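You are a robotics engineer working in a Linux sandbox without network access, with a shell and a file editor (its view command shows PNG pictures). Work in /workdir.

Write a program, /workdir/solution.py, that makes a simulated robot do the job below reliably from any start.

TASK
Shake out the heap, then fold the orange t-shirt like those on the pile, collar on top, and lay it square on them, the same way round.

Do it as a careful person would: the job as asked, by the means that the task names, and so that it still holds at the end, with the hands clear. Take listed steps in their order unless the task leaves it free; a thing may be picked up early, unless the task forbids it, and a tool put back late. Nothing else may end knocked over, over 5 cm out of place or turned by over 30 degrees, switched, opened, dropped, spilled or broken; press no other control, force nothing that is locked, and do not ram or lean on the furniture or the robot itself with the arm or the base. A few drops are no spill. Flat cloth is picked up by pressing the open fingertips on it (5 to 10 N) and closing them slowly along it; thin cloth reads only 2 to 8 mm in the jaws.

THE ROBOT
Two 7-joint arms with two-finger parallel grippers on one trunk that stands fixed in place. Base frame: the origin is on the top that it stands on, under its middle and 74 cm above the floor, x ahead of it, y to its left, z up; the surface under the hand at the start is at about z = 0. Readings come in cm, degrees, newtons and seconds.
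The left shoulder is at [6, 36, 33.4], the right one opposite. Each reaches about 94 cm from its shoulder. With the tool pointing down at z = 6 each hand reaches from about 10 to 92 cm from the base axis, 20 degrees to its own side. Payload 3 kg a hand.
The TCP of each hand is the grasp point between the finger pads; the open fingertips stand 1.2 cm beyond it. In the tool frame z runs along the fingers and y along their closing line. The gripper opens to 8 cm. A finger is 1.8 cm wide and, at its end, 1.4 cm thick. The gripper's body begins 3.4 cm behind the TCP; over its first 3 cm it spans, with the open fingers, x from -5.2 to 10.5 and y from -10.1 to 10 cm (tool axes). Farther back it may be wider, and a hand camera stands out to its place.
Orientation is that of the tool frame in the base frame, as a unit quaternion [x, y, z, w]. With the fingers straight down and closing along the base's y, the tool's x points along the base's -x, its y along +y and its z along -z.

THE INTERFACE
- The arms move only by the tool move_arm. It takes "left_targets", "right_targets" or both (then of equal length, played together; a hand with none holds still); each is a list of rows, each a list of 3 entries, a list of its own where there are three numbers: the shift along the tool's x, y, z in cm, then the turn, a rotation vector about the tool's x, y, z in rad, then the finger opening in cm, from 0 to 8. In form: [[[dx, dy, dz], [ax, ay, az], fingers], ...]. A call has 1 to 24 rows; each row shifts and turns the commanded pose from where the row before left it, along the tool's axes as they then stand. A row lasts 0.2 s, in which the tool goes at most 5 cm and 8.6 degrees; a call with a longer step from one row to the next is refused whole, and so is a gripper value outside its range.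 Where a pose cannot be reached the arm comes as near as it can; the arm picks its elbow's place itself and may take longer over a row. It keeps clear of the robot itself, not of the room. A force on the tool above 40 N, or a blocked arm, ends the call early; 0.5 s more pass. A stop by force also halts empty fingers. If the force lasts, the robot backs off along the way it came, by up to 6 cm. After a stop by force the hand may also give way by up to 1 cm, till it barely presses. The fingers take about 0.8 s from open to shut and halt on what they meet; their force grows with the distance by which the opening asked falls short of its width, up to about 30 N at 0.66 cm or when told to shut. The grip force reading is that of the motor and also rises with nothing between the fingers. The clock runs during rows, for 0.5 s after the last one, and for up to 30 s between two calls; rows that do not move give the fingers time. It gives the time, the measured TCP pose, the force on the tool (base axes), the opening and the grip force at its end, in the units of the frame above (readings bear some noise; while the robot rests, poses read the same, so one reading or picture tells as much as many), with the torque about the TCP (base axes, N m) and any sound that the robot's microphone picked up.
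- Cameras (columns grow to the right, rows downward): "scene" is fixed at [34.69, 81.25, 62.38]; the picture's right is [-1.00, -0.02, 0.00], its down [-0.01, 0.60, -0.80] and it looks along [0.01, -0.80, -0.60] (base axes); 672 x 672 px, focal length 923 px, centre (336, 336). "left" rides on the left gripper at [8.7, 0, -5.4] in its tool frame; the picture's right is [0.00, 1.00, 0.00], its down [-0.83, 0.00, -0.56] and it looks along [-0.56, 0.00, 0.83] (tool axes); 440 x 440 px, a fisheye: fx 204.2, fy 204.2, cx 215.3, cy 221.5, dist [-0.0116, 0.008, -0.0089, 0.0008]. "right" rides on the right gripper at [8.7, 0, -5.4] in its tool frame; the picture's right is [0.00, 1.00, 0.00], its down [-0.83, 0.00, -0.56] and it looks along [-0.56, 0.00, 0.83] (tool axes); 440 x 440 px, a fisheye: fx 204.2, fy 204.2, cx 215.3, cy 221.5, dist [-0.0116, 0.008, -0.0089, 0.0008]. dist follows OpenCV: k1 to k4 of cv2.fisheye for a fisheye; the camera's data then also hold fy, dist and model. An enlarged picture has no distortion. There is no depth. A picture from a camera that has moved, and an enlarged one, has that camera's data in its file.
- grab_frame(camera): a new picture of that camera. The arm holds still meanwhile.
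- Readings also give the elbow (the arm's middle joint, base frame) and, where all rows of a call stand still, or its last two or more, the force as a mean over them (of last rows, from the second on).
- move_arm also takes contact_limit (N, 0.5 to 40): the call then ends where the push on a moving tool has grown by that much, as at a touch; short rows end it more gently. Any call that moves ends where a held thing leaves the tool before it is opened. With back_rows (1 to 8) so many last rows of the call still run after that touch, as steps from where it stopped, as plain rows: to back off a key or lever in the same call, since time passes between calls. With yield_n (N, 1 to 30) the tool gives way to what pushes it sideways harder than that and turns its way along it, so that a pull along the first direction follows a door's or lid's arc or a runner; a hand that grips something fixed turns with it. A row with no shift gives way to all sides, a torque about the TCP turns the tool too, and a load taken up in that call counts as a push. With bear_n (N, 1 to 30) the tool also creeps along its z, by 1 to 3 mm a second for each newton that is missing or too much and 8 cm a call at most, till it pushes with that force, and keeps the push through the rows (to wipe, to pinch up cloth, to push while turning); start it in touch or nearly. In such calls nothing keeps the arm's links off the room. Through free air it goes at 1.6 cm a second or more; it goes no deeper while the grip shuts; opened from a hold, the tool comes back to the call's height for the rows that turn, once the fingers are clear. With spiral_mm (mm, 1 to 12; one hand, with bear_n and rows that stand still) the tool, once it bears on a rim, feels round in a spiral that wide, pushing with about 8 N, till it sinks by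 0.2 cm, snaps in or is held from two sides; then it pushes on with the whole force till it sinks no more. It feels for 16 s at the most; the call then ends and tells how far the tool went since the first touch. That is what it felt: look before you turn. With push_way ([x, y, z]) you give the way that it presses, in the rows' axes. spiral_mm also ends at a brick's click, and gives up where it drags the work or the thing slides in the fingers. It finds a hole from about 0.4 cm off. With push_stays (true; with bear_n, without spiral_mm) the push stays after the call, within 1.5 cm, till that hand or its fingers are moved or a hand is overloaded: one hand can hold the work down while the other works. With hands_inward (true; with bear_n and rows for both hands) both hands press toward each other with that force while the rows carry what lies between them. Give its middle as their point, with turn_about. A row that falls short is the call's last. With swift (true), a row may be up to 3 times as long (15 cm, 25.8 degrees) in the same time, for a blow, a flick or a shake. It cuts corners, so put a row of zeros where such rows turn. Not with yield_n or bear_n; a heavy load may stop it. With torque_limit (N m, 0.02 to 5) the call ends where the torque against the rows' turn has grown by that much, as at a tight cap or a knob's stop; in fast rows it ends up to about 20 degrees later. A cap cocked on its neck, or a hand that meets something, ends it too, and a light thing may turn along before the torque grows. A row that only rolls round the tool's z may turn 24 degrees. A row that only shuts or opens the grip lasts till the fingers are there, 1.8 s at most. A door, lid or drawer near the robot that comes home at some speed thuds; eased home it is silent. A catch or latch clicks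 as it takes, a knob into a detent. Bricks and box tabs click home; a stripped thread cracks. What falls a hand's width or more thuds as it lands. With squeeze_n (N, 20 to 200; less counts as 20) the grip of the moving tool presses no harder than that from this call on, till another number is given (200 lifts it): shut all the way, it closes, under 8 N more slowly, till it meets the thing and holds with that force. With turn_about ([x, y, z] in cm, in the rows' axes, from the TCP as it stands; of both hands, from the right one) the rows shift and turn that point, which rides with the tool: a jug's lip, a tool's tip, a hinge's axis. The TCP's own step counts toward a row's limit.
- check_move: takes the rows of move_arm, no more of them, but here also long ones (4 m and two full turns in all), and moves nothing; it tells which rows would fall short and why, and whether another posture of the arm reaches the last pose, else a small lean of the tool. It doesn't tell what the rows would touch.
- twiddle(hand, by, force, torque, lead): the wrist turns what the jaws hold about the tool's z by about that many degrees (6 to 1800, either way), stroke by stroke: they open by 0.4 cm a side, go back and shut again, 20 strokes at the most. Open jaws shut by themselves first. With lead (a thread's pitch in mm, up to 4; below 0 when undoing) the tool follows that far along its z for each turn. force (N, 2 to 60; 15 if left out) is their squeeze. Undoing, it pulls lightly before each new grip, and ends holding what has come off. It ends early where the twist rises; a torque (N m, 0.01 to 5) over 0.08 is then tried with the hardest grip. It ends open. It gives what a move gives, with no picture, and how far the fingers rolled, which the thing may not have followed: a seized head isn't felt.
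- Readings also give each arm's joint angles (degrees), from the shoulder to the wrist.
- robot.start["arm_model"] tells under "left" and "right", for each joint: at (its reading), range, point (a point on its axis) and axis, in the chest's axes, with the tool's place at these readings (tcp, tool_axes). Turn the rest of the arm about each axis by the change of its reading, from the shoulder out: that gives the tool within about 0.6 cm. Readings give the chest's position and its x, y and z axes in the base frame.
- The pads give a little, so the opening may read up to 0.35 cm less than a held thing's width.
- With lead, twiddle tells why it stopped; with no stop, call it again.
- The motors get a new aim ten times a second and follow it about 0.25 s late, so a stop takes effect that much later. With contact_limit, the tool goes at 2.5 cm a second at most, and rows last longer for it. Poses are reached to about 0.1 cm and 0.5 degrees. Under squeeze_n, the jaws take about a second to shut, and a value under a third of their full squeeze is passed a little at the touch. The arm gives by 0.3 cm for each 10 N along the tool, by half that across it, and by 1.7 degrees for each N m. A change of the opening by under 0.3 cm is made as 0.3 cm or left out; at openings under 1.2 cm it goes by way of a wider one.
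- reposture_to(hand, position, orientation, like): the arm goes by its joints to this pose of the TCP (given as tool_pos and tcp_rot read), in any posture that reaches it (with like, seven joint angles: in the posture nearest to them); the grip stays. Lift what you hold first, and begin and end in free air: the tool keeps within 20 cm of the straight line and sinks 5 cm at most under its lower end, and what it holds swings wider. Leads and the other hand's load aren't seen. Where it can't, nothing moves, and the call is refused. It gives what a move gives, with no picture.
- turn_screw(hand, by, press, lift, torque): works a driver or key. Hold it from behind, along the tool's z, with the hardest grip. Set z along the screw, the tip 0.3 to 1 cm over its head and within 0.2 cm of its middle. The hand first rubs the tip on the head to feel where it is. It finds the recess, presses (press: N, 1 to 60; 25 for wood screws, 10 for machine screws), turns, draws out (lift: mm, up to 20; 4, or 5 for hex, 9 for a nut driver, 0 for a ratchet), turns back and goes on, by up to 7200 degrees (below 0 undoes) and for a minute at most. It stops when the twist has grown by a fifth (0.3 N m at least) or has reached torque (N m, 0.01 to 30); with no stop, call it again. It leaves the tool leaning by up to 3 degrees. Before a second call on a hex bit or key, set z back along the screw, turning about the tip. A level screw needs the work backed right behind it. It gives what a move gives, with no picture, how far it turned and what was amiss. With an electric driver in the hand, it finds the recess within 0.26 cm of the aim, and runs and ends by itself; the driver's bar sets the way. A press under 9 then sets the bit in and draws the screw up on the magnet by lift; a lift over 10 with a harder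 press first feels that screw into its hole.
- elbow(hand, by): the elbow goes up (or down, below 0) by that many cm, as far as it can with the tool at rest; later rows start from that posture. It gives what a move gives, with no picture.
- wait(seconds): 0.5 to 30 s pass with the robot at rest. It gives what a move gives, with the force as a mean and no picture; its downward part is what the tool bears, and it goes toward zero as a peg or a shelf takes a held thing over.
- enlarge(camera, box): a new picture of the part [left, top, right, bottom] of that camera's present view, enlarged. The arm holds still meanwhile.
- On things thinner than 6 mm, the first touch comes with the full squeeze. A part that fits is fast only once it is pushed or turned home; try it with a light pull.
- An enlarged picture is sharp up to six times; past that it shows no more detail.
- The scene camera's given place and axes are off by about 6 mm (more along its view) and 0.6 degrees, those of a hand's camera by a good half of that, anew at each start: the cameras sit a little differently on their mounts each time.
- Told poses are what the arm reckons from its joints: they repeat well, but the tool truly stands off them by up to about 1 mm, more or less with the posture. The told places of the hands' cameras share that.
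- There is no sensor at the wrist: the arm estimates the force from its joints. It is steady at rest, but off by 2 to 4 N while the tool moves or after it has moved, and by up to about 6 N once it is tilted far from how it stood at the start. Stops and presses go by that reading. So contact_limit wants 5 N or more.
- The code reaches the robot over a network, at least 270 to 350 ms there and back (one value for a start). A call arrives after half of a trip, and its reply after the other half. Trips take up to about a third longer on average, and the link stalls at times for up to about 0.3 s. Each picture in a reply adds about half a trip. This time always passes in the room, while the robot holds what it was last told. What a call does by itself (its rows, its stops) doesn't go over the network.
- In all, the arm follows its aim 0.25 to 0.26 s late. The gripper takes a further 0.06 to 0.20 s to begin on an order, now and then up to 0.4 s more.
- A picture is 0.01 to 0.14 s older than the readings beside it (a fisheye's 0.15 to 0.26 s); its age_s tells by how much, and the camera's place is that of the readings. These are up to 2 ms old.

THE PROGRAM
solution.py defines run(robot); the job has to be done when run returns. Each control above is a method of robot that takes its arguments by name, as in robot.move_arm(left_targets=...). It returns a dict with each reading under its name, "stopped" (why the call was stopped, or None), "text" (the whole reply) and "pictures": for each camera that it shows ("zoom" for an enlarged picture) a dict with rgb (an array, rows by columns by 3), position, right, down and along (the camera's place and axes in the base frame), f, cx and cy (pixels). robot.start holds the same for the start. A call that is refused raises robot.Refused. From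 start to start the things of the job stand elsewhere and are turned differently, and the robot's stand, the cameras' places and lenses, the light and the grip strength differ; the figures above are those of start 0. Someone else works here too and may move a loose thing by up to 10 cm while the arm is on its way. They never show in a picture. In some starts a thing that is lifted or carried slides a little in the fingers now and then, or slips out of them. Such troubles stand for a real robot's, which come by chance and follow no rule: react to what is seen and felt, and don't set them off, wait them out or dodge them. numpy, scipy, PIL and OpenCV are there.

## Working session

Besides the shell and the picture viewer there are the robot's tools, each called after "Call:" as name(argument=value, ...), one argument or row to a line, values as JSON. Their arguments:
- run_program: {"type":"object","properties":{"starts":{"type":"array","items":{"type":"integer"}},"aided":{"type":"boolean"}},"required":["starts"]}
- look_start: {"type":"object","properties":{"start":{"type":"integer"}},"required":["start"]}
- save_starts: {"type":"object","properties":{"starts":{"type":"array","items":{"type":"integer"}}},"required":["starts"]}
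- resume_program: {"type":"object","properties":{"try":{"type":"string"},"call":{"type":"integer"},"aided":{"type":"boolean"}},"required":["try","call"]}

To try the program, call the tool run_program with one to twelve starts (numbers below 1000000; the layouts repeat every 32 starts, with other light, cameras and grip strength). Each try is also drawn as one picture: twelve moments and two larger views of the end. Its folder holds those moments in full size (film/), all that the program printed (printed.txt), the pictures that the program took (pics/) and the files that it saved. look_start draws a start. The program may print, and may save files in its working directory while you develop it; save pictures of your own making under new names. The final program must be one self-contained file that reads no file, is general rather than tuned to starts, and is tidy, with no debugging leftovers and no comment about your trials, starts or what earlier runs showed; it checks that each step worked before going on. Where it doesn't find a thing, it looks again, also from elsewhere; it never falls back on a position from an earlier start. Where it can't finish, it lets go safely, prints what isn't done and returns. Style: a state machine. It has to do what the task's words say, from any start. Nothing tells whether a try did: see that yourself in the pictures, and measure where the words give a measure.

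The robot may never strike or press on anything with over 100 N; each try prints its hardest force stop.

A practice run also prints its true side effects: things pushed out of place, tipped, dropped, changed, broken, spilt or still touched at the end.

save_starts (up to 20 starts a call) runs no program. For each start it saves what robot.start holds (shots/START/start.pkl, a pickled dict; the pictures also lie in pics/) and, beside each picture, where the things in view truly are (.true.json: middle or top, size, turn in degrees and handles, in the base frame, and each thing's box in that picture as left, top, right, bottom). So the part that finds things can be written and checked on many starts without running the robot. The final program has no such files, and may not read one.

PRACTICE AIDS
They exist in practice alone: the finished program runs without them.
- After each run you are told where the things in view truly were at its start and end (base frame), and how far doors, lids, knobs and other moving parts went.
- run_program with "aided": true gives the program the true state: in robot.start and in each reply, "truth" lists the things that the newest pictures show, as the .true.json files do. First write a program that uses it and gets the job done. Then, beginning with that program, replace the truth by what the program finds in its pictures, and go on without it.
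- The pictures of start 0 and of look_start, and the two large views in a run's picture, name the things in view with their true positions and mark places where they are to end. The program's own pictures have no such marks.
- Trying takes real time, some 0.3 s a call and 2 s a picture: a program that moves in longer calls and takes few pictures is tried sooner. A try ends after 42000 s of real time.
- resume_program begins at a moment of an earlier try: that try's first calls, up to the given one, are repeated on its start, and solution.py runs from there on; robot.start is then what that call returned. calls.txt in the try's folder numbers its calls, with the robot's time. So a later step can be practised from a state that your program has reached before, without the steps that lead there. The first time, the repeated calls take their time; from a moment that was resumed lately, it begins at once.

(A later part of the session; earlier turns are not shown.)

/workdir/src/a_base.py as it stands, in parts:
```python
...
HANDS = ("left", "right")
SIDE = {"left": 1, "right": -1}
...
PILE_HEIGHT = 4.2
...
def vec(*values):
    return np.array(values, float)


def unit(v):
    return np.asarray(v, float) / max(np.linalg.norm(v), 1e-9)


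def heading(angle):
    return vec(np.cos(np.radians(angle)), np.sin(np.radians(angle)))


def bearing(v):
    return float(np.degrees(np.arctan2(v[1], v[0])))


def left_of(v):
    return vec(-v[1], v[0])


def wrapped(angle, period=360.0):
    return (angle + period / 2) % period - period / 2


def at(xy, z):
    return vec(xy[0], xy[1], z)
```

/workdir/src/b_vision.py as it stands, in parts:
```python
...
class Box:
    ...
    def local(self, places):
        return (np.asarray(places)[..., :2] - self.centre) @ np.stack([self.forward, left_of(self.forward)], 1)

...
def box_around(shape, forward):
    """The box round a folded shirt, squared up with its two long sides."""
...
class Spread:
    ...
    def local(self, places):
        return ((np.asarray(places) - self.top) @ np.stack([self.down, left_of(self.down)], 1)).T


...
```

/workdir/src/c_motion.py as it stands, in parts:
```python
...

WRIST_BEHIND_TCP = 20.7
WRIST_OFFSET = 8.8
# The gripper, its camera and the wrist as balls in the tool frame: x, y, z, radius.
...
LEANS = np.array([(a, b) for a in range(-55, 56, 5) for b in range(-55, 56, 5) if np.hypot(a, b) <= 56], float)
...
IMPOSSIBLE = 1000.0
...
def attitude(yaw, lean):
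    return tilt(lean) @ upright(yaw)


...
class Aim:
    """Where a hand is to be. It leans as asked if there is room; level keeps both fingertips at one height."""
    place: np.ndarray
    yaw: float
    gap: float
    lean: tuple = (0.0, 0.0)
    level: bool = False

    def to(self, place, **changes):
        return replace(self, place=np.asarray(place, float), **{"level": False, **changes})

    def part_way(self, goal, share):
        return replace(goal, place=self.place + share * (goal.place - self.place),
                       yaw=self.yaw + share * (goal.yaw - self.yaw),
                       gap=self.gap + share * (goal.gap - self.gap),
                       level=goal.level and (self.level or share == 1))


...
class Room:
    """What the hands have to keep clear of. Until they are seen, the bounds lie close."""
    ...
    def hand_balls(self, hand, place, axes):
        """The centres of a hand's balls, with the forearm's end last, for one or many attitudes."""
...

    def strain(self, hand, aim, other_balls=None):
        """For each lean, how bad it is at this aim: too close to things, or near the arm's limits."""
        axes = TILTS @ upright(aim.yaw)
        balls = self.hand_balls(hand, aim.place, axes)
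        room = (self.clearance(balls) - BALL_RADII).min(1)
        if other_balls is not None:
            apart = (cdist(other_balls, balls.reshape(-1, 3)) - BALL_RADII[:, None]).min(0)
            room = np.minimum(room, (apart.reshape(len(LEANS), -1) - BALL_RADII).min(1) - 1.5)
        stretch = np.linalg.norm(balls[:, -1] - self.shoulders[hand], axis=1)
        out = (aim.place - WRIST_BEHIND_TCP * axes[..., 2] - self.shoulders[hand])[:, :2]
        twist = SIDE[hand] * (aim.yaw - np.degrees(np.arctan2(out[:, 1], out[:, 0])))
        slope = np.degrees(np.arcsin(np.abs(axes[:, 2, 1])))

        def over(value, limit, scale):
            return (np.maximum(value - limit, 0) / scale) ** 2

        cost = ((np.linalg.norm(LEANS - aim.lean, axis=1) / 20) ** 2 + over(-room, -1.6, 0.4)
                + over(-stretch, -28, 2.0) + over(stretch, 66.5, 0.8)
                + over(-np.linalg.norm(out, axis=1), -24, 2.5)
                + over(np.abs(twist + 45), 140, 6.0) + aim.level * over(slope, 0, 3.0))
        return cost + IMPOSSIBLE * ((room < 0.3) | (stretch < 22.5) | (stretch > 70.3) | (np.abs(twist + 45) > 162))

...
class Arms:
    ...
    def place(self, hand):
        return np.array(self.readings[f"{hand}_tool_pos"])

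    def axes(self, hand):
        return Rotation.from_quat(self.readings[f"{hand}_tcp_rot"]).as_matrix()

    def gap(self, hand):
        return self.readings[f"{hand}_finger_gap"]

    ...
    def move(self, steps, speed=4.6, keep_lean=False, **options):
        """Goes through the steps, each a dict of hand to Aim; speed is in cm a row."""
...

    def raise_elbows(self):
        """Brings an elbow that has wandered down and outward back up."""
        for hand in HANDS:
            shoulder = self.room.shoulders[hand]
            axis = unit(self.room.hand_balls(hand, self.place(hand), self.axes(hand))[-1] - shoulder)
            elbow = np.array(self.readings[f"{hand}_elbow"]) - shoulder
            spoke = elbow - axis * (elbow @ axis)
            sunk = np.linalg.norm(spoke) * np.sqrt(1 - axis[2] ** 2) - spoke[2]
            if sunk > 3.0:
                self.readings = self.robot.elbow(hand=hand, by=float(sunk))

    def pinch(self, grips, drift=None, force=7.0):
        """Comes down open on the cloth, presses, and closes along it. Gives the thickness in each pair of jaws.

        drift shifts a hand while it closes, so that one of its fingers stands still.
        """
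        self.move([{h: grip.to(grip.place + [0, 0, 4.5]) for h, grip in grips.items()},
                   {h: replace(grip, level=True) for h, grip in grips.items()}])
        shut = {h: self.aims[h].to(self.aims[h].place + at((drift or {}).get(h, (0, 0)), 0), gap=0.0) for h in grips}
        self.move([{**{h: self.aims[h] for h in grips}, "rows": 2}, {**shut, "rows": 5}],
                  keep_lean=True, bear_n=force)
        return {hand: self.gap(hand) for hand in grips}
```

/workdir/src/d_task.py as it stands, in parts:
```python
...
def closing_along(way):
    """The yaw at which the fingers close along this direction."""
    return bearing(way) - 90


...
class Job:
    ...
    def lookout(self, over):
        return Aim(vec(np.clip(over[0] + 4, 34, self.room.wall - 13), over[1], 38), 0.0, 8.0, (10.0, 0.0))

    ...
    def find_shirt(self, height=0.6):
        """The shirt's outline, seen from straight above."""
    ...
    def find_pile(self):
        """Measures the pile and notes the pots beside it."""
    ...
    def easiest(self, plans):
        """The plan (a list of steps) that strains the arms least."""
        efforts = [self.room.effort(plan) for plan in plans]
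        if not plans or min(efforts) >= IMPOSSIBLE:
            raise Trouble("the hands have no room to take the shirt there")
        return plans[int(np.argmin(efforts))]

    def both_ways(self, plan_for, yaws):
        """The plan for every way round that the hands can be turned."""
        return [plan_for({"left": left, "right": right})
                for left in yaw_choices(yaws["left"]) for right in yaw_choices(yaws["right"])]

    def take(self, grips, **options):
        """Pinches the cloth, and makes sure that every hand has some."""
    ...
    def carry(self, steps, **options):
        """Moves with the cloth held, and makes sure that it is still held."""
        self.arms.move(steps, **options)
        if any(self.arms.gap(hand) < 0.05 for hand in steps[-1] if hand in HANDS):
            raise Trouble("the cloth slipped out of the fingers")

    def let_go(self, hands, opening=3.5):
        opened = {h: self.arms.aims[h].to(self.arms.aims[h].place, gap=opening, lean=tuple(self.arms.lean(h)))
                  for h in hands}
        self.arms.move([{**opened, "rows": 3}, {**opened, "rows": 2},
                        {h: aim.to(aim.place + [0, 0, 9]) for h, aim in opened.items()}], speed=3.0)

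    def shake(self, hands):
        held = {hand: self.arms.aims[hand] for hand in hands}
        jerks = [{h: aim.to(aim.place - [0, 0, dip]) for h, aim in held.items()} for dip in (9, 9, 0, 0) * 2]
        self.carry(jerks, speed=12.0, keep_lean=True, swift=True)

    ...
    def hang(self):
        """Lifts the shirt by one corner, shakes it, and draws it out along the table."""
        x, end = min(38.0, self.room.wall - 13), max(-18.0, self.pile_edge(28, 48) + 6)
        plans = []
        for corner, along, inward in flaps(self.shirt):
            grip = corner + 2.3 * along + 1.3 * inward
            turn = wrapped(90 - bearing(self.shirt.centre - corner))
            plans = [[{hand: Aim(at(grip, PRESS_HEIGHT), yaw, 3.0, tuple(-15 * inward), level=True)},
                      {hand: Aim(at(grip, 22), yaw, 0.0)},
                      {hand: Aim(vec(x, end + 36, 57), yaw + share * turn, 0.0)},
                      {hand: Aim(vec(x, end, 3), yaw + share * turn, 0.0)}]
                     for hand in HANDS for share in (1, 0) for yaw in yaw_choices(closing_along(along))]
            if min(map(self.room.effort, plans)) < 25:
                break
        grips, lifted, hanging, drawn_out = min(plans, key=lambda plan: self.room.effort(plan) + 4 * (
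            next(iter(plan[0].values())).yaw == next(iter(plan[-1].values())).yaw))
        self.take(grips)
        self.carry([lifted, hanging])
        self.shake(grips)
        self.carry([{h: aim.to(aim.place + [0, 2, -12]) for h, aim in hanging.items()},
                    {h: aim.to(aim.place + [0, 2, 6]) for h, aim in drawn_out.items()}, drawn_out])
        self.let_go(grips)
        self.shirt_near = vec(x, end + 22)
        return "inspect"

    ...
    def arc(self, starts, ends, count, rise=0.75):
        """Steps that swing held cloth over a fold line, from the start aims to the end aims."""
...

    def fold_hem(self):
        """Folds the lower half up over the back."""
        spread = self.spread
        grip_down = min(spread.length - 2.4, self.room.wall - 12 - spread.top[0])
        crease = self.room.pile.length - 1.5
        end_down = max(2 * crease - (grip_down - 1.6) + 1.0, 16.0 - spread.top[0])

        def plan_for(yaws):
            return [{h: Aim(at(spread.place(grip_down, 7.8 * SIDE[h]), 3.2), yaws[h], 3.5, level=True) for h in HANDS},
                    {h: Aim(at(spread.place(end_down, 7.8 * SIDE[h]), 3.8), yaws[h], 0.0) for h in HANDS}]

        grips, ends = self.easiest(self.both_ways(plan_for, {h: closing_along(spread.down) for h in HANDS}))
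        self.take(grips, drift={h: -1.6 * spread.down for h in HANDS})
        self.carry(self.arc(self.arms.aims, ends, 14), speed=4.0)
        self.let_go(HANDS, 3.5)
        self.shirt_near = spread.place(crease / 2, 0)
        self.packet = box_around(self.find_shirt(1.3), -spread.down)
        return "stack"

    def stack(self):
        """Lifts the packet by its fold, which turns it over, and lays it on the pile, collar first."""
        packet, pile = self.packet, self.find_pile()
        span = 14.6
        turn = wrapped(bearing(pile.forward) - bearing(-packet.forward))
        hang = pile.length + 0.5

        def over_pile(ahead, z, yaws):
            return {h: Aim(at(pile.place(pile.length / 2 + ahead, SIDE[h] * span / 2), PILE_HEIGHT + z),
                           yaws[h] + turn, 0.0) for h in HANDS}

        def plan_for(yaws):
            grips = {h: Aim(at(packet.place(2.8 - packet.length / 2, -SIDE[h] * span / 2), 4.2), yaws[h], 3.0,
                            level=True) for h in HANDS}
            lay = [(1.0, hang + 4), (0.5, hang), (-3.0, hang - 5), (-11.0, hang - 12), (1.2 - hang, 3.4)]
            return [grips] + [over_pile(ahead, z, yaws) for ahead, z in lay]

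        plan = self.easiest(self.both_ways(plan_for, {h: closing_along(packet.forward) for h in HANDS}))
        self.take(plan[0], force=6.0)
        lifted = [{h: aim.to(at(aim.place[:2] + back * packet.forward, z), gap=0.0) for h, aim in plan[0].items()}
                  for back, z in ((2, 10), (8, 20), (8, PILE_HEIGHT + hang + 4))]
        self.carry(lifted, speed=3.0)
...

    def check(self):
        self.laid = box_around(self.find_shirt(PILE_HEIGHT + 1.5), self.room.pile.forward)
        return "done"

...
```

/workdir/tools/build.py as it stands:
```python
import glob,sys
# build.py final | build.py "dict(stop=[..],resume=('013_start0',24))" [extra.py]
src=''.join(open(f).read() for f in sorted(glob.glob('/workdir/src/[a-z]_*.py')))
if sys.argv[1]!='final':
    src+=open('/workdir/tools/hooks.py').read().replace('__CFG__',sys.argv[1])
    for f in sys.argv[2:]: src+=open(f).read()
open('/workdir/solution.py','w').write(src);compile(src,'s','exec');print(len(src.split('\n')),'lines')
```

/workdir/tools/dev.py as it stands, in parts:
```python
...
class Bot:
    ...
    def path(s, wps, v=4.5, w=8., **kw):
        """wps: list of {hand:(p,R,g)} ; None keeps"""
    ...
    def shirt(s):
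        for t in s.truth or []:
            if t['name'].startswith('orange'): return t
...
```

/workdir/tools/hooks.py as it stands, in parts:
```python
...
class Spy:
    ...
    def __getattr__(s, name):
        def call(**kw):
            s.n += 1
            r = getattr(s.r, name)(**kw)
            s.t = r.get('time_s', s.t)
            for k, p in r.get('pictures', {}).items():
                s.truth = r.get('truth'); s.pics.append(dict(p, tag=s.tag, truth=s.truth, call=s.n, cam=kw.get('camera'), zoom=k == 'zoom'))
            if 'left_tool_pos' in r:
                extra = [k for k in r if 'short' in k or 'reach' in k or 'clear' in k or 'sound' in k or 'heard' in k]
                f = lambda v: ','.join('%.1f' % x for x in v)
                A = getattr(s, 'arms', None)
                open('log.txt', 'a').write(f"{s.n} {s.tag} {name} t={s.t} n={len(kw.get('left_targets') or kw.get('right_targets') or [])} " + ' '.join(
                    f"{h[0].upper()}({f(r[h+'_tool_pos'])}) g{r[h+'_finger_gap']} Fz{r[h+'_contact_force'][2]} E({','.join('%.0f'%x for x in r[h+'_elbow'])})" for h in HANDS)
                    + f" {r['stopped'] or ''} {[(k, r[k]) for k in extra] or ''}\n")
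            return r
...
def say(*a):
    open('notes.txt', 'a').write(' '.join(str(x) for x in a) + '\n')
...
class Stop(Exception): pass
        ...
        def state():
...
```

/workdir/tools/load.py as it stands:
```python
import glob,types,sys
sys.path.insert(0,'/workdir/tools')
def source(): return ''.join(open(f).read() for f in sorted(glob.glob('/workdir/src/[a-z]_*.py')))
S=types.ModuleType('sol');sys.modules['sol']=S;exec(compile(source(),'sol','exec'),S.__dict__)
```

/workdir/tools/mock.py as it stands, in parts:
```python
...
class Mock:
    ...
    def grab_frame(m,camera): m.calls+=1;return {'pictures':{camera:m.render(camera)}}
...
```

View /workdir/viz/a.png

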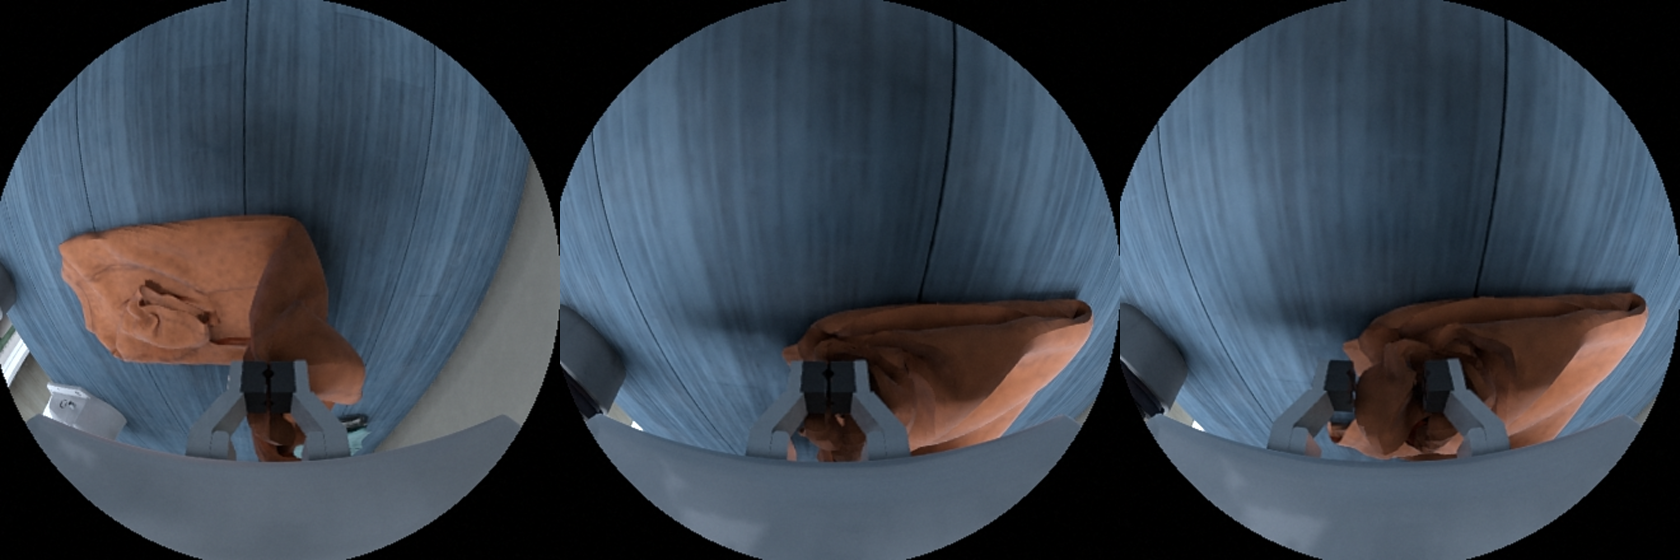

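```bash
cd /workdir
sed -n 30,46p runs/013_start4/log.txt | cut -c1-420; python3 - <<'EOF'
import pickle
for f in ['013_start4/state50','013_start4/state52','013_start22/state49','013_start22/state5']:
    d=pickle.load(open(f'/workdir/runs/{f}.pkl','rb'));r=d['readings']
    print(f,r.get('left_joint angles'),r.get('right_joint angles'),r.get('left_tool_pos'))
print(d['start']['arm_model'])
EOF
cat > tools/x_self.py <<'EOF'
def setup(job, spy):
    A = job.arms
    def rows(h, poses):
        p, R = A.place(h), A.axes(h); out = []
        for q, Q in poses:
            out.append([(R.T @ (q - p)).tolist(), Rotation.from_matrix(R.T @ Q).as_rotvec().tolist(), 3.0]); p, R = q, Q
        return out
    def survey():
        job.room.wall = 75
        A.move([{h: job.lookout((32, SIDE[h] * 22)) for h in HANDS}])
        for x, y, z in ((23, -2, 4), (23, -2, 14), (42, 0, 4), (60, 0, 3), (42, -35, 8)):
            for yaws, lean in (((-90, 90), 0), ((-90, 90), 8), ((35, 35), 0), ((35, 35), 10), ((-35, -35), 10), ((0, 0), 0), ((0, 0), 15)):
                T = {}
                seps = [30, 30] + list(np.arange(25, 8, -1.0))
                for h, yaw in zip(HANDS, yaws):
                    Q = attitude(yaw, (0, SIDE[h] * lean))
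                    T[h + '_targets'] = rows(h, [(vec(x, y + SIDE[h] * s / 2, z + 15 * (k == 0)), Q) for k, s in enumerate(seps)])
                r = spy.check_move(**T)
                m = re.findall(r'row (\d+)', r['text'])
                first = min(map(int, m)) if m else None
                model = [s for s in seps if job.room.strain('left', Aim(vec(x, y + s / 2, z), yaws[0], 3), job.room.hand_balls('right', vec(x, y - s / 2, z), attitude(yaws[1], (0, -lean))))[np.argmin(np.linalg.norm(LEANS - (0, lean), axis=1))] < IMPOSSIBLE]
                say((x, y, z), yaws, lean, 'first bad sep', first and seps[first - 1], 'model min', min(model, default=None), r['text'][:150].replace('\n', ' '))
        raise Stop
    job.survey = survey
EOF
python3 tools/build.py "dict()" tools/x_self.py
```

```text
41 fold_left move_arm t=106.2 n=15 L(55.7,14.0,13.1) g3.5 Fz0.6 E(29,46,54) R(27.7,22.3,13.1) g3.5 Fz-1.4 E(12,-15,57)  
42 fold_left elbow t=107.8 n=0 L(55.8,14.0,13.2) g3.5 Fz1.1 E(26,39,59) R(27.8,22.3,13.1) g3.5 Fz-1.3 E(12,-15,57)  [('left hand out of reach, approached as far as the arm can', 'row 1')]
43 fold_left move_arm t=109.3 n=3 L(55.7,13.9,2.2) g3.5 Fz1.9 E(33,43,50) R(27.8,22.4,2.3) g3.5 Fz-2.0 E(13,-10,52)  
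44 fold_left move_arm t=111.5 n=7 L(55.8,12.3,1.7) g0.27 Fz2.1 E(34,42,49) R(27.9,21.0,1.4) g0.22 Fz5.1 E(13,-10,52)  
45 fold_left move_arm t=114.8 n=12 L(56.0,5.7,2.5) g0.27 Fz1.7 E(36,42,45) R(28.8,-5.5,2.2) g0.22 Fz-0.8 E(15,-20,61)  
46 fold_left move_arm t=118.2 n=8 L(56.1,5.5,11.4) g3.01 Fz0.4 E(34,43,49) R(29.1,-5.2,11.5) g3.03 Fz-2.8 E(11,-30,65)  
47 fold_left move_arm t=122.4 n=16 L(49.1,0.2,25.6) g5.71 Fz2.1 E(26,38,59) R(32.3,-18.7,25.5) g5.63 Fz-0.8 E(2,-47,64)  
48 fold_left move_arm t=126.2 n=15 L(42.2,-5.2,38.1) g8.01 Fz-0.1 E(17,33,64) R(35.8,-32.0,38.1) g8.01 Fz-2.0 E(-4,-51,60)  
51 fold_right move_arm t=132.1 n=16 L(36.7,-12.4,26.7) g5.9 Fz1.4 E(33,35,53) R(45.9,-24.0,26.2) g5.9 Fz-2.6 E(11,-43,65)  [('left hand out of reach, approached as far as the arm can', 'row 15 (row 15: joint 1 at its end (1 is at the shoulder); short by 0.3 cm and 2.0 degrees)')]
52 fold_right move_arm t=133.6 n=15 L(36.7,-12.4,26.5) g5.59 Fz0.7 E(32,35,54) R(46.6,-23.5,25.5) g5.59 Fz-2.2 E(12,-40,65)  [('left hand out of reach, approached as far as the arm can', 'row 1 (row 1: joint 1 at its end (1 is at the shoulder); short by 1.0 cm and 6.0 degrees)')]
53 recover move_arm t=136.8 n=8 L(36.8,-12.4,35.5) g3.5 Fz0.3 E(30,35,55) R(46.6,-23.5,34.5) g3.5 Fz-4.2 E(9,-46,64)  
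54 inspect move_arm t=141.5 n=15 L(42.6,-4.5,38.0) g8.01 Fz-0.2 E(25,39,60) R(36.1,-31.5,38.0) g8.01 Fz-2.4 E(-4,-52,60)  
55 inspect elbow t=143.1 n=0 L(42.6,-4.5,38.0) g8.01 Fz0.0 E(17,33,64) R(36.1,-31.5,38.0) g8.01 Fz-2.5 E(-4,-52,60)  
56 inspect elbow t=144.7 n=0 L(42.6,-4.4,38.0) g8.01 Fz-0.2 E(17,33,64) R(36.1,-31.4,38.1) g8.01 Fz-2.0 E(-7,-45,62)  
59 turn_over move_arm t=150.5 n=19 L(58.2,7.2,13.1) g3.5 Fz0.5 E(31,41,54) R(58.0,-13.5,12.9) g3.5 Fz-3.9 E(21,-26,60)  
60 turn_over elbow t=151.9 n=0 L(58.2,7.2,13.0) g3.5 Fz-0.9 E(29,36,57) R(58.0,-13.5,12.8) g3.5 Fz-4.0 E(21,-26,60)  [('left hand out of reach, approached as far as the arm can', 'row 1')]
61 turn_over move_arm t=153.5 n=3 L(58.2,7.4,2.3) g3.5 Fz1.2 E(35,40,47) R(58.2,-13.6,2.3) g3.5 Fz-1.1 E(27,-23,54)  
013_start4/state50 [151.0, -12.3, -99.6, 106.9, -4.3, 77.6, 53.4] [43.2, -47.0, -28.6, 146.0, -16.4, 86.9, 26.5] [42.24, -5.15, 38.07]
013_start4/state52 [163.7, -49.9, -91.7, 114.6, -53.5, 73.1, 10.8] [72.9, -10.1, -65.3, 135.8, 20.0, 68.5, -2.5] [36.66, -12.37, 26.51]
013_start22/state49 [35.5, 7.2, 8.9, 101.2, 6.0, 79.0, 43.0] [32.5, -43.7, -21.5, 146.3, -11.3, 85.2, 19.7] [45.65, -5.36, 38.02]
013_start22/state5 [-3.0, -36.8, 23.9, 141.6, 16.7, 83.0, 11.4] [19.8, -37.0, -11.1, 143.9, -4.8, 82.4, 12.5] [35.96, 19.91, 38.0]
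{'left': {'at': [-18.89, -23.73, 1.0, 137.16, 0.51, 66.55, -18.16], 'range': [[-164.0, 164.0], [-99.0, 99.0], [-164.0, 164.0], [6.0, 174.0], [-164.0, 164.0], [-33.0, 179.0], [-209.0, 119.0]], 'point': [[6.0, 36.0, 0.0], [6.0, 36.0, 0.0], [-6.03, 31.88, 28.93], [1.16, 34.19, 32.25], [37.78, 46.13, 24.55], [37.78, 46.13, 24.55], [46.14, 48.87, 13.85]], 'axis': [[0.0, 0.0, -1.0], [-0.3238, 0.9461, 0.0], [0.3807, 0.1303, -0.9155], [-0.3087, 0.9511, 0.007], [-0.8718, -0.2859, 0.3978], [-0.3121, 0.9501, -0.0011], [-0.0006, 0.0009, 1.0]], 'slides': [False, False, False, False, False, False, False], 'tcp': [46.15, 48.86, 3.85], 'tool_axes': [[-1.0, -0.0004, -0.0006], [-0.0004, 1.0, -0.0009], [0.0006, -0.0009, -1.0]]}, 'right': {'at': [39.65, 24.24, 5.0, 89.38, -2.23, 66.46, 45.13], 'range': [[-164.0, 164.0], [-99.0, 99.0], [-164.0, 164.0], [6.0, 174.0], [-164.0, 164.0], [-33.0, 179.0], [-209.0, 119.0]], 'point': [[6.0, -36.0, 0.0], [6.0, -36.0, 0.0], [15.99, -27.72, 28.82], [21.3, -22.39, 25.44], [48.7, 4.66, 17.67], [48.7, 4.66, 17.67], [54.92, 10.89, 6.97]], 'axis': [[0.0, 0.0, 1.0], [-0.6381, 0.77, 0.0], [0.3161, 0.262, 0.9118], [-0.6968, 0.7163, 0.0358], [0.6472, 0.6495, -0.3992], [-0.7084, 0.7059, 0.0], [0.0001, 0.0001, -1.0]], 'slides': [False, False, False, False, False, False, False], 'tcp': [54.92, 10.89, -3.03], 'tool_axes': [[-1.0, 0.0005, -0.0001], [0.0005, 1.0, 0.0001], [0.0001, 0.0001, -1.0]]}}
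1137 lines
```

Call:
run_program(
  starts=[22],
)

```text
start 22: the program ran to its end; ended at 15 s after 36 calls; force stops 0; side effects: none; picture: runs/016_start22/film.png
truly, at the start (base frame, cm): orange t-shirt middle [47.1, 34.4, 3.2], its own corners (two of the hem, then the upper outer ends) [[39.9, 29.4, 0.2], [45.9, 34.1, 0.1], [55.3, 27.1, 0.1], [38.8, 38.7, 0.1]], the middle of its top edge [56.3, 35.3, 0.2], 21% lying open
truly, at the end (base frame, cm): orange t-shirt middle [47.1, 34.4, 3.2], its own corners (two of the hem, then the upper outer ends) [[39.9, 29.4, 0.2], [45.9, 34.1, 0.1], [55.3, 27.1, 0.1], [38.8, 38.7, 0.1]], the middle of its top edge [56.3, 35.3, 0.2], 21% lying open; folded teal t-shirt middle [55.2, -39.3, 3.1], turned -83.0 degrees; folded white t-shirt middle [55.2, -38.6, 1.0], turned -85.0 degrees
 t 3.3 real 80
```

```bash
cd /workdir; d=$(ls -d runs/* | tail -1); echo $d; cat $d/notes.txt
```

```text
runs/016_start22
(23, -2, 4) (-90, 90) 0 first bad sep 30 model min 13.0 left hand would fall short: row 3 (row 3: the arm would meet the other arm; short by 0.9 cm and 0.0 degrees; another posture of the arm reaches the la
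(23, -2, 4) (-90, 90) 8 first bad sep 30 model min 11.0 right hand would fall short: row 1, 2, 3, 4, 5, 6, 7 (row 1: joint 2, 4 at its end (1 is at the shoulder); short by 2.0 cm and 7.0 degrees; another po
(23, -2, 4) (35, 35) 0 first bad sep 30 model min 18.0 right hand would fall short: row 2, 3, 4 (row 2: joint 2, 4 at its end (1 is at the shoulder); short by 11.0 cm and 0.0 degrees; another posture of th
(23, -2, 4) (35, 35) 10 first bad sep 30 model min 16.0 left hand would fall short: row 7 (row 7: the arm would meet the other arm; short by 0.4 cm and 0.0 degrees; another posture of the arm reaches the la
(23, -2, 4) (-35, -35) 10 first bad sep 30 model min 16.0 left hand would fall short: row 7 (row 7: the arm would meet the other arm; short by 0.4 cm and 0.0 degrees; another posture of the arm reaches the la
(23, -2, 4) (0, 0) 0 first bad sep 30 model min 23.0 right hand would fall short: row 2 (row 2: joint 2, 4 at its end (1 is at the shoulder); short by 11.0 cm and 0.0 degrees; another posture of the arm 
(23, -2, 4) (0, 0) 15 first bad sep 30 model min 20.0 left hand would fall short: row 1, 2 (row 1: joint 2, 4 at its end (1 is at the shoulder); short by 1.0 cm and 1.0 degrees; another posture of the arm
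(23, -2, 14) (-90, 90) 0 first bad sep 30 model min 13.0 right hand would fall short: row 2 (row 2: joint 2, 4 at its end (1 is at the shoulder); short by 1.1 cm and 0.0 degrees; another posture of the arm r
(23, -2, 14) (-90, 90) 8 first bad sep 30 model min 11.0 right hand would fall short: row 2, 3, 4, 9 (row 2: joint 2, 4 at its end (1 is at the shoulder); short by 8.5 cm and 0.0 degrees; another posture of 
(23, -2, 14) (35, 35) 0 first bad sep 30 model min 18.0 right hand would fall short: row 2 (row 2: joint 2, 4 at its end (1 is at the shoulder); short by 1.1 cm and 0.0 degrees; another posture of the arm r
(23, -2, 14) (35, 35) 10 first bad sep 30 model min 16.0 left hand would fall short: row 10 (row 10: the arm would meet the other arm; short by 0.4 cm and 0.0 degrees; another posture of the arm reaches the 
(23, -2, 14) (-35, -35) 10 first bad sep 30 model min 16.0 left hand would fall short: row 10 (row 10: the arm would meet the other arm; short by 0.4 cm and 0.0 degrees; another posture of the arm reaches the 
(23, -2, 14) (0, 0) 0 first bad sep 30 model min 23.0 right hand would fall short: row 2, 18 (row 2: joint 2, 4 at its end (1 is at the shoulder); short by 1.1 cm and 0.0 degrees; another posture of the a
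(23, -2, 14) (0, 0) 15 first bad sep 30 model min None left hand would fall short: row 2 (row 2: joint 2, 4 at its end (1 is at the shoulder); short by 6.6 cm and 0.0 degrees; another posture of the arm re
(42, 0, 4) (-90, 90) 0 first bad sep None model min 13.0 every row is in reach
(42, 0, 4) (-90, 90) 8 first bad sep None model min 11.0 every row is in reach
(42, 0, 4) (35, 35) 0 first bad sep 9.0 model min 18.0 left hand would fall short: row 19 (row 19: the arm would meet the other arm; short by 0.3 cm and 0.0 degrees; another posture of the arm reaches the 
(42, 0, 4) (35, 35) 10 first bad sep None model min 16.0 every row is in reach
(42, 0, 4) (-35, -35) 10 first bad sep None model min 16.0 every row is in reach
(42, 0, 4) (0, 0) 0 first bad sep 9.0 model min 23.0 left hand would fall short: row 19 (row 19: the arm would meet the other arm; short by 0.3 cm and 0.0 degrees; another posture of the arm reaches the 
(42, 0, 4) (0, 0) 15 first bad sep None model min 20.0 every row is in reach
(60, 0, 3) (-90, 90) 0 first bad sep None model min 13.0 every row is in reach
(60, 0, 3) (-90, 90) 8 first bad sep None model min 11.0 every row is in reach
(60, 0, 3) (35, 35) 0 first bad sep 9.0 model min 18.0 left hand would fall short: row 19 (row 19: the arm would meet the other arm; short by 0.3 cm and 0.0 degrees; another posture of the arm reaches the 
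(60, 0, 3) (35, 35) 10 first bad sep None model min 16.0 every row is in reach
(60, 0, 3) (-35, -35) 10 first bad sep None model min 16.0 every row is in reach
(60, 0, 3) (0, 0) 0 first bad sep None model min 23.0 every row is in reach
(60, 0, 3) (0, 0) 15 first bad sep None model min 20.0 every row is in reach
(42, -35, 8) (-90, 90) 0 first bad sep None model min 13.0 every row is in reach
(42, -35, 8) (-90, 90) 8 first bad sep None model min 11.0 every row is in reach
(42, -35, 8) (35, 35) 0 first bad sep None model min 18.0 every row is in reach
(42, -35, 8) (35, 35) 10 first bad sep 14.0 model min 16.0 left hand would fall short: row 14 (row 14: the arm would meet the other arm; short by 0.3 cm and 0.0 degrees; another posture of the arm reaches the 
(42, -35, 8) (-35, -35) 10 first bad sep None model min 16.0 every row is in reach
(42, -35, 8) (0, 0) 0 first bad sep None model min 23.0 every row is in reach
(42, -35, 8) (0, 0) 15 first bad sep 10.0 model min 20.0 left hand would fall short: row 18 (row 18: the arm would meet the other arm; short by 0.4 cm and 0.0 degrees; another posture of the arm reaches the 
```

```bash
cd /workdir
cat > tools/fk.py <<'EOF'
import numpy as np
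from scipy.spatial.transform import Rotation as Ro
def fk(model, q):
    R=np.eye(3); t=np.zeros(3); pts=[]; axs=[]
    for a0,a,p,ax in zip(model['at'],q,model['point'],model['axis']):
        p=np.array(p);ax=np.array(ax)/np.linalg.norm(ax)
        pts.append(R@p+t); axs.append(R@ax)
        Q=Ro.from_rotvec(ax*np.radians(a-a0)).as_matrix()
        t=R@(p-Q@p)+t; R=R@Q
    return np.array(pts)+[0,0,33.4], np.array(axs), R@np.array(model['tcp'])+t+[0,0,33.4], R@np.array(model['tool_axes']).T
EOF
python3 - <<'EOF'
import sys,pickle;sys.path.insert(0,'/workdir/tools')
from fk import *
np.set_printoptions(precision=1,suppress=True,linewidth=200)
d=pickle.load(open('/workdir/runs/015_start22/state73.pkl','rb'));r=d['readings']
print(r['text'])
for h in('left','right'):
    p,a,t,R=fk(d['start']['arm_model'][h],r[h+'_joint angles'])
    print(h,r[h+'_joint angles'],'elbow',p[3],'j6',p[5],'j7',p[6],'tcp',t,'z',R[:,2].round(2)*100, 'j6axis',a[5]*100)
EOF
```

```text
time_s: 186.8
left_tool_pos: [22.76, 4.89, 4.34]
left_tcp_rot: [0.699, 0.715, 0.005, -0.004]
left_contact_force: [0.2, -1.6, -1.0]
left_moment: [0.26, 0.0, -0.14]
left_finger_gap: 3.03
left_gripper_force: 0.0
left_joint angles: [23.0, 15.5, 28.1, 159.0, -45.0, 10.9, 6.1]
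left_elbow: [18.71, 26.39, 61.92]
left hand out of reach, approached as far as the arm can: row 6 (row 6: the arm would meet the other arm; short by 2.5 cm and 4.0 degrees)
right_tool_pos: [23.03, -10.39, 6.82]
right_tcp_rot: [0.7, -0.68, -0.121, 0.181]
right_contact_force: [0.3, 0.1, 0.9]
right_moment: [0.07, -0.06, -0.04]
right_finger_gap: 2.96
right_gripper_force: 0.0
right_joint angles: [64.2, 6.6, -12.1, 157.8, 27.9, 39.1, -65.1]
right_elbow: [12.58, -26.3, 63.9]
left joints allow a turn about the tool's z of: [30.0, -190.0]
right joints allow a turn about the tool's z of: [0.0, 0.0]
chest position: [-0.01, -0.01, 33.4]
chest axes: [[1.0, 0.0, 0.0], [0.0, 1.0, 0.0], [0.0, 0.0, 1.0]]
left [23.0, 15.5, 28.1, 159.0, -45.0, 10.9, 6.1] elbow [18.7 26.4 61.9] j6 [23.5 13.4 25.1] j7 [22.7  4.7 14.3] tcp [22.8  4.9  4.3] z [   0.    1. -100.] j6axis [99.7 -8.3 -0.1]
right [64.2, 6.6, -12.1, 157.8, 27.9, 39.1, -65.1] elbow [ 12.6 -26.3  63.9] j6 [ 24.5 -12.3  29.1] j7 [27.2 -9.5 15.8] tcp [ 23.  -10.4   6.8] z [-42.  -9. -90.] j6axis [-42.4  89.9  10.6]
```

```bash
cd /workdir; python3 - <<'EOF'
import sys,pickle,glob;sys.path.insert(0,'/workdir/tools')
from fk import *
np.set_printoptions(precision=0,suppress=True,linewidth=200)
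d=pickle.load(open('/workdir/runs/013_start4/state50.pkl','rb'));m=d['start']['arm_model']['left']
a=np.array([151.0, -12.3, -99.6, 106.9, -4.3, 77.6, 53.4]);b=np.array([45, 5, 0, 106, 0, 78.0, 48.0])
for s in np.linspace(0,1,6): print(fk(m,a+s*(b-a))[2])
import re
for s in (0,1,3,4,6,7,14,16,17,19,22,27):
    out=[]
    for f in sorted(glob.glob(f'/workdir/runs/013_start{s}/state*.pkl'),key=lambda f:int(re.findall(r'state(\d+)',f)[0])):
        r=pickle.load(open(f,'rb'))['readings']; L,R=r['left_joint angles'],r['right_joint angles']
        out.append('%s:%d/%d'%(re.findall(r'state(\d+)',f)[0],L[2],R[2]))
    print(s,' '.join(out))
EOF
```

```text
[42. -5. 38.]
[43. -4. 42.]
[43. -4. 43.]
[43. -4. 42.]
[44. -4. 40.]
[45. -3. 36.]
0 0:-23/54 5:-2/26 9:-14/18 16:37/16 19:28/12 26:-3/-20 31:13/0 39:35/0 43:21/-3 50:-13/-45
1 0:-1/4 5:24/-12 8:18/-2 15:38/-4 18:31/-6 25:4/-52 28:24/-27 31:4/-30 32:12/-63 36:8/-16 44:4/-39 47:17/-27 55:15/-35
3 0:1/6 5:25/-9 8:23/1 15:40/0 18:36/-2 25:19/-22 28:24/-11 36:37/-8 40:23/-12 47:6/-36
4 0:0/4 5:28/-9 8:24/1 15:47/0 18:45/-2 25:13/-32 28:28/-17 36:11/-39 39:20/-30 50:-99/-28 52:-91/-65 53:-83/-55 58:-97/-16 67:-115/-9
6 0:-21/4 5:5/-9 8:-6/1 15:38/0 18:30/-2 25:9/-23 28:13/-13 31:0/-13 32:18/-24 35:17/-13 43:5/-31 46:11/-24 57:14/-20
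7 0:0/4 5:24/-9 8:5/1 15:47/0 18:45/0 25:15/-47 28:36/-22 36:19/-45 39:33/-32 48:-48/-32
14 0:-1/4 5:21/-6 8:9/3 15:47/1 18:48/3 25:44/-6 28:49/-1 32:28/-5 33:24/-6 37:45/0 41:28/-6 42:24/-10 46:47/-2 49:28/-11
16 0:0/4 5:21/-9 8:1/1 15:41/0 18:34/1 25:14/-24 28:31/-10 31:17/-11 32:15/-20 35:28/-13 43:15/-13
17 0:-1/4 5:23/-11 8:13/0 15:36/-2 18:28/-3 25:-5/-46 30:10/-22 33:2/-23 34:2/-32 37:12/-25 40:4/-25 41:3/-34 44:14/-28 52:35/-25
19 0:2/4 5:30/-11 8:22/0 15:43/-1 18:38/-3 25:13/-48 28:33/-25 32:19/-53 34:19/-48 37:20/-30 45:9/-51
22 0:1/5 5:23/-11 8:15/0 15:37/-1 18:30/-3 25:14/-27 28:19/-17 36:10/-30 39:16/-24 49:8/-21 60:35/-17
27 0:-4/4 5:26/-11 8:21/0 15:45/-1 18:40/-3 25:18/-23 28:22/-14 36:4/-30 39:9/-24 49:27/-20
```

```bash
cd /workdir; python3 - <<'EOF'
p='/workdir/src/c_motion.py'; s=open(p).read()
s=s.replace('''WRIST_BEHIND_TCP = 20.7
''','''UPPER_ARM, FOREARM = 32.7, 39.3
WRIST_BEHIND_TCP = 20.7
''')
s=s.replace('''    """Where a hand is to be. It leans as asked if there is room; level keeps both fingertips at one height."""''',
'''    """Where a hand is to be. It leans as asked if there is room; exact keeps the fingertips' heights as asked."""''')
s=s.replace("level","exact")
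s=s.replace('''        stretch = np.linalg.norm(balls[:, -1] - self.shoulders[hand], axis=1)
''','''        stretch, bend = self.posture(hand, balls[:, -1], axes[..., 2])
''')
s=s.replace('''        slope = np.degrees(np.arcsin(np.abs(axes[:, 2, 1])))
''','''        slope = np.degrees(np.abs(np.arcsin(axes[:, 2, 1]) - np.arcsin(attitude(aim.yaw, aim.lean)[2, 1])))
''')
s=s.replace('''                + over(-np.linalg.norm(out, axis=1), -24, 2.5)
''','''                + over(-np.linalg.norm(out, axis=1), -24, 2.5) + over(-bend, -40, 10.0)
''')
s=s.replace('''    def strain(self''','''    def posture(self, hand, forearm_end, fingers):
        """How far the arm is stretched, and how far the wrist is bent down, with the elbow up."""
        line = forearm_end - self.shoulders[hand]
        stretch = np.linalg.norm(line, axis=1)
        run = np.linalg.norm(line[:, :2], axis=1) + 1e-9
        dip = np.arccos(np.clip((FOREARM ** 2 + stretch ** 2 - UPPER_ARM ** 2) / (2 * FOREARM * stretch), -1, 1))
        forearm = np.arctan2(run, -line[:, 2]) - dip
        tool = np.arctan2(np.sum(fingers[:, :2] * line[:, :2], 1) / run, -fingers[:, 2])
        return stretch, np.degrees(forearm - tool)

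    def strain(self''')
a=s.index("    def raise_elbows"); 
s=s[:a]+'''    def raise_elbows(self):
        """Brings an arm that has wandered into a twisted posture back, its elbow up."""
        for hand in HANDS:
            shoulder = self.room.shoulders[hand]
            axis = unit(self.room.hand_balls(hand, self.place(hand), self.axes(hand))[-1] - shoulder)
            elbow = np.array(self.readings[f"{hand}_elbow"]) - shoulder
            spoke = elbow - axis * (elbow @ axis)
            sunk = np.linalg.norm(spoke) * np.sqrt(1 - axis[2] ** 2) - spoke[2]
            joints = np.array(self.readings[f"{hand}_joint angles"])
            try:
                if abs(joints[2]) > 60 and abs(joints[1]) < 30 and self.place(hand)[2] > 30:
                    joints[[0, 2, 4]] = -SIDE[hand] * bearing(axis), 0, 0
                    self.readings = self.robot.reposture_to(hand=hand, position=self.place(hand).tolist(),
                                                            orientation=self.readings[f"{hand}_tcp_rot"],
                                                            like=joints.tolist())
                elif sunk > 2.5:
                    self.readings = self.robot.elbow(hand=hand, by=float(sunk))
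            except self.robot.Refused:
                pass

    def pinch(self, grips, drift=None, force=8.0):
        """Comes down open on the cloth, presses, and closes along it. Gives the thickness in each pair of jaws.

        drift shifts a hand while it closes, so that one finger moves less than the other.
        """
        self.move([{h: grip.to(grip.place + [0, 0, 4.5]) for h, grip in grips.items()},
                   {h: replace(grip, exact=True) for h, grip in grips.items()}])
        pressed = {h: self.aims[h] for h in grips}
        shut = {h: aim.to(aim.place + at(drift[h] if drift else 0.3 * heading(aim.yaw), 0), gap=0.0)
                for h, aim in pressed.items()}
        self.move([{**pressed, "rows": 6}, {**shut, "rows": 6}], keep_lean=True, bear_n=force)
        return {hand: self.gap(hand) for hand in grips}
'''
open(p,'w').write(s)
p='/workdir/src/d_task.py'; s=open(p).read()
s=s.replace("level=True","exact=True")
a=s.index("    def let_go"); b=s.index("    def shake(")
s=s[:a]+'''    def let_go(self, hands, opening=3.0):
        held = {h: replace(self.arms.aims[h], lean=tuple(self.arms.lean(h))) for h in hands}
        self.arms.move([{**{h: aim.to(aim.place + [0, 0, rise], gap=opening) for h, aim in held.items()}, "rows": rows}
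                        for rise, rows in ((0.2, 3), (0.5, 2), (5, 2))]
                       + [{h: aim.to(aim.place + [1, 2 * SIDE[h], 10], gap=opening) for h, aim in held.items()}])

'''+s[b:]
a=s.index("    def fold_hem"); b=s.index("    def check(")
s=s[:a]+'''    def fold_hem(self):
        """Takes the strip by its two folded edges near the hem, and folds the lower half up over the back."""
        spread = self.spread
        down, aside = spread.local(self.shirt.outline)
        grip_down = min(spread.length - 2.8, self.room.wall - 11 - spread.top[0])
        edges = {h: SIDE[h] * np.max(SIDE[h] * aside[np.abs(down - grip_down) < 1.0]) for h in HANDS}
        end_down = max(2 * self.room.pile.length - grip_down, 14.0 - spread.top[0])
        outward = {h: SIDE[h] * left_of(spread.down) for h in HANDS}

        def plan_for(skew):
            yaw = bearing(spread.down) + skew
            return [{h: Aim(at(spread.place(grip_down, edges[h] - 0.5 * SIDE[h]), 2.7), yaw, 3.5,
                            tuple(10 * outward[h]), exact=True) for h in HANDS},
                    {h: Aim(at(spread.place(end_down, SIDE[h] * (self.room.pile.width / 2 - 1.6)), 3.6), yaw, 0.0,
                            tuple(10 * outward[h] + 15 * spread.down)) for h in HANDS}]

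        grips, ends = self.easiest([plan_for(skew) for skew in (-42, 42)])
        self.take(grips, drift={h: -0.9 * SIDE[h] * heading(grips[h].yaw + 90) for h in HANDS})
        self.carry(self.arc(self.arms.aims, ends, 14), speed=4.0)
        self.let_go(HANDS, 2.5)
        self.shirt_near = spread.place(self.room.pile.length / 2, 0)
        self.packet = box_around(self.find_shirt(1.3), -spread.down)
        return "stack"

    def stack(self):
        """Lifts the packet by its fold, which turns it over, and lays it on the pile, collar first."""
        packet, pile = self.packet, self.find_pile()
        span = 14.0
        turn = wrapped(bearing(pile.forward) - bearing(-packet.forward))
        hang = packet.length + 0.5

        def lean(hand, far, amount):
            return tuple(amount * far + 8 * SIDE[hand] * left_of(far))

        def over_pile(ahead, z, yaws):
            return {h: Aim(at(pile.place(ahead - pile.length / 2, SIDE[h] * span / 2), PILE_HEIGHT + z),
                           yaws[h] + turn, 0.0, lean(h, pile.forward, 15 * (z < 8))) for h in HANDS}

        def plan_for(yaws):
            grips = {h: Aim(at(packet.place(0.3 - packet.length / 2, -SIDE[h] * span / 2), 3.2), yaws[h], 4.5,
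                            lean(h, -packet.forward, 15), exact=True) for h in HANDS}
            lay = [(hang + 1.5, hang + 4), (hang + 1.0, hang + 1), (hang - 3, hang - 2.5), (hang - 11, hang - 10.5),
                   (4.0, 5.5), (1.0, 3.0)]
            return [grips] + [over_pile(ahead, z, yaws) for ahead, z in lay]

        plan = self.easiest(self.both_ways(plan_for, {h: closing_along(packet.forward) for h in HANDS}))
        self.take(plan[0], drift={h: 1.0 * packet.forward for h in HANDS})
        lifted = [{h: aim.to(at(aim.place[:2] + back * packet.forward, z), gap=0.0, lean=lean(h, -packet.forward, 0))
                   for h, aim in plan[0].items()} for back, z in ((3, 10), (9, 20), (9, PILE_HEIGHT + hang + 4))]
        self.carry(lifted, speed=3.0)
        self.carry([plan[1], {**plan[1], "rows": 3}], speed=3.5)
        self.carry(plan[2:], speed=2.2)
        self.let_go(HANDS, 3.0)
        self.shirt_near = pile.centre
        return "check"

'''+s[b:]
open(p,'w').write(s)
p='/workdir/tools/hooks.py'; s=open(p).read()
s=s.replace('''E({','.join('%.0f'%x for x in r[h+'_elbow'])})"''','''J({','.join('%.0f'%x for x in r[h+'_joint angles'][:6])})"''')
open(p,'w').write(s)
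EOF
cat > tools/x_scene.py <<'EOF'
def setup(job, spy):
    for name in ('carry', 'take'):
        def wrap(inner):
            def f(*a, **k):
                try: return inner(*a, **k)
                finally: spy.grab_frame(camera='left')
            return f
        setattr(job, name, wrap(getattr(job, name)))
EOF
python3 - <<'EOF'
import sys;sys.path.insert(0,'/workdir/tools')
from load import S
import numpy as np
R=S.Room({'left':S.vec(6,36,33.4),'right':S.vec(6,-36,33.4)})
for h,p,lean in (('left',(22.8,4.9,4.3),(0,0)),('right',(23,-10.4,6.8),(25,5)),('left',(45.65,-5.36,38),(10,0)),('left',(36,20,38),(10,0))):
    ax=S.attitude(0,lean)[None]; b=R.hand_balls(h,S.vec(*p),ax); print(R.posture(h,b[:,-1],ax[...,2]))
EOF
sed -i 's/level/exact/g' tools/mock.py; cd tools; OMP_NUM_THREADS=1 python3 mock.py 22 | tail -32
```

```text
(array([27.84480101]), array([17.28876737]))
(array([29.72007553]), array([47.63278368]))
(array([57.36688438]), array([90.96037751]))
(array([38.82392296]), array([92.33367199]))
The shirt lies folded on the pile.
22 wall 75 check 13 rows 676 calls 79 cpu 5 | _hem.rel.l(30,10) _hem.rel.r(40,-30)
    hang pin left [55.6 28.8  2.3] cam dir [-0.9  0.3] lean [10. -5.]
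    hang rel left [ 38.  -18.    3.1] cam dir [-0.4  0.9] lean [5. 5.]
    shake_open pin left [38.  22.9  2.3] cam dir [0. 1.] lean [ -0. -15.]
    shake_open pin right [ 37.9 -16.5   2.3] cam dir [-0. -1.] lean [-0. 15.]
    shake_open rel left [60.  20.2  7.1] cam dir [-0.  1.] lean [-0. -0.]
    shake_open rel right [ 60.  -20.2   7.1] cam dir [-0. -1.] lean [-0.  0.]
    turn_over pin left [30.1 13.2  2.3] cam dir [0.  0.9] lean [ -0. -20.]
    turn_over pin right [ 30.1 -13.2   2.3] cam dir [-0. -1.] lean [-0. 10.]
    turn_over rel left [60.  13.5  2.7] cam dir [-0.  1.] lean [-0. -0.]
    turn_over rel right [ 60.  -13.5   2.7] cam dir [ 0. -1.] lean [0. 0.]
    fold_left pin left [58.8 12.9  2.3] cam dir [ 1. -0.] lean [-0. -0.]
    fold_left pin right [32.1 20.1  2.3] cam dir [-1.  0.] lean [-0.  0.]
    fold_left rel left [58.8  5.1  2.6] cam dir [ 1. -0.] lean [0. 0.]
    fold_left rel right [32.  -2.   2.6] cam dir [-1.  0.] lean [-0. 15.]
    fold_right pin left [ 31.9 -20.1   2.3] cam dir [ 1. -0.] lean [0. 0.]
    fold_right pin right [ 58.8 -13.    2.3] cam dir [-1.  0.] lean [5. 0.]
    fold_right rel left [31.9  2.2  2.6] cam dir [1. 0.] lean [  5. -10.]
    fold_right rel right [58.8 -4.9  2.6] cam dir [-1.  0.] lean [ 0. -0.]
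    fold_hem pin left [57.4  7.8  2.7] cam dir [-0.7  0.7] lean [-0. 10.]
    fold_hem pin right [58.6 -7.8  2.7] cam dir [-0.7  0.7] lean [  0. -10.]
    fold_hem rel left [24.8  7.1  3.7] cam dir [-0.7  0.7] lean [30. 10.]
    fold_hem rel right [24.8 -7.   3.7] cam dir [-0.5  0.5] lean [ 40. -30.]
    stack pin left [38.6  7.   3.2] cam dir [-0.  1.] lean [15.  5.]
    stack pin right [38.5 -7.   3.2] cam dir [-0. -1.] lean [15. -5.]
    stack rel left [ 44.3 -33.8   7.3] cam dir [-0.2  0.9] lean [-0. 20.]
    stack rel right [ 46.4 -47.7   7.3] cam dir [ 0.2 -1. ] lean [10. 10.]
```

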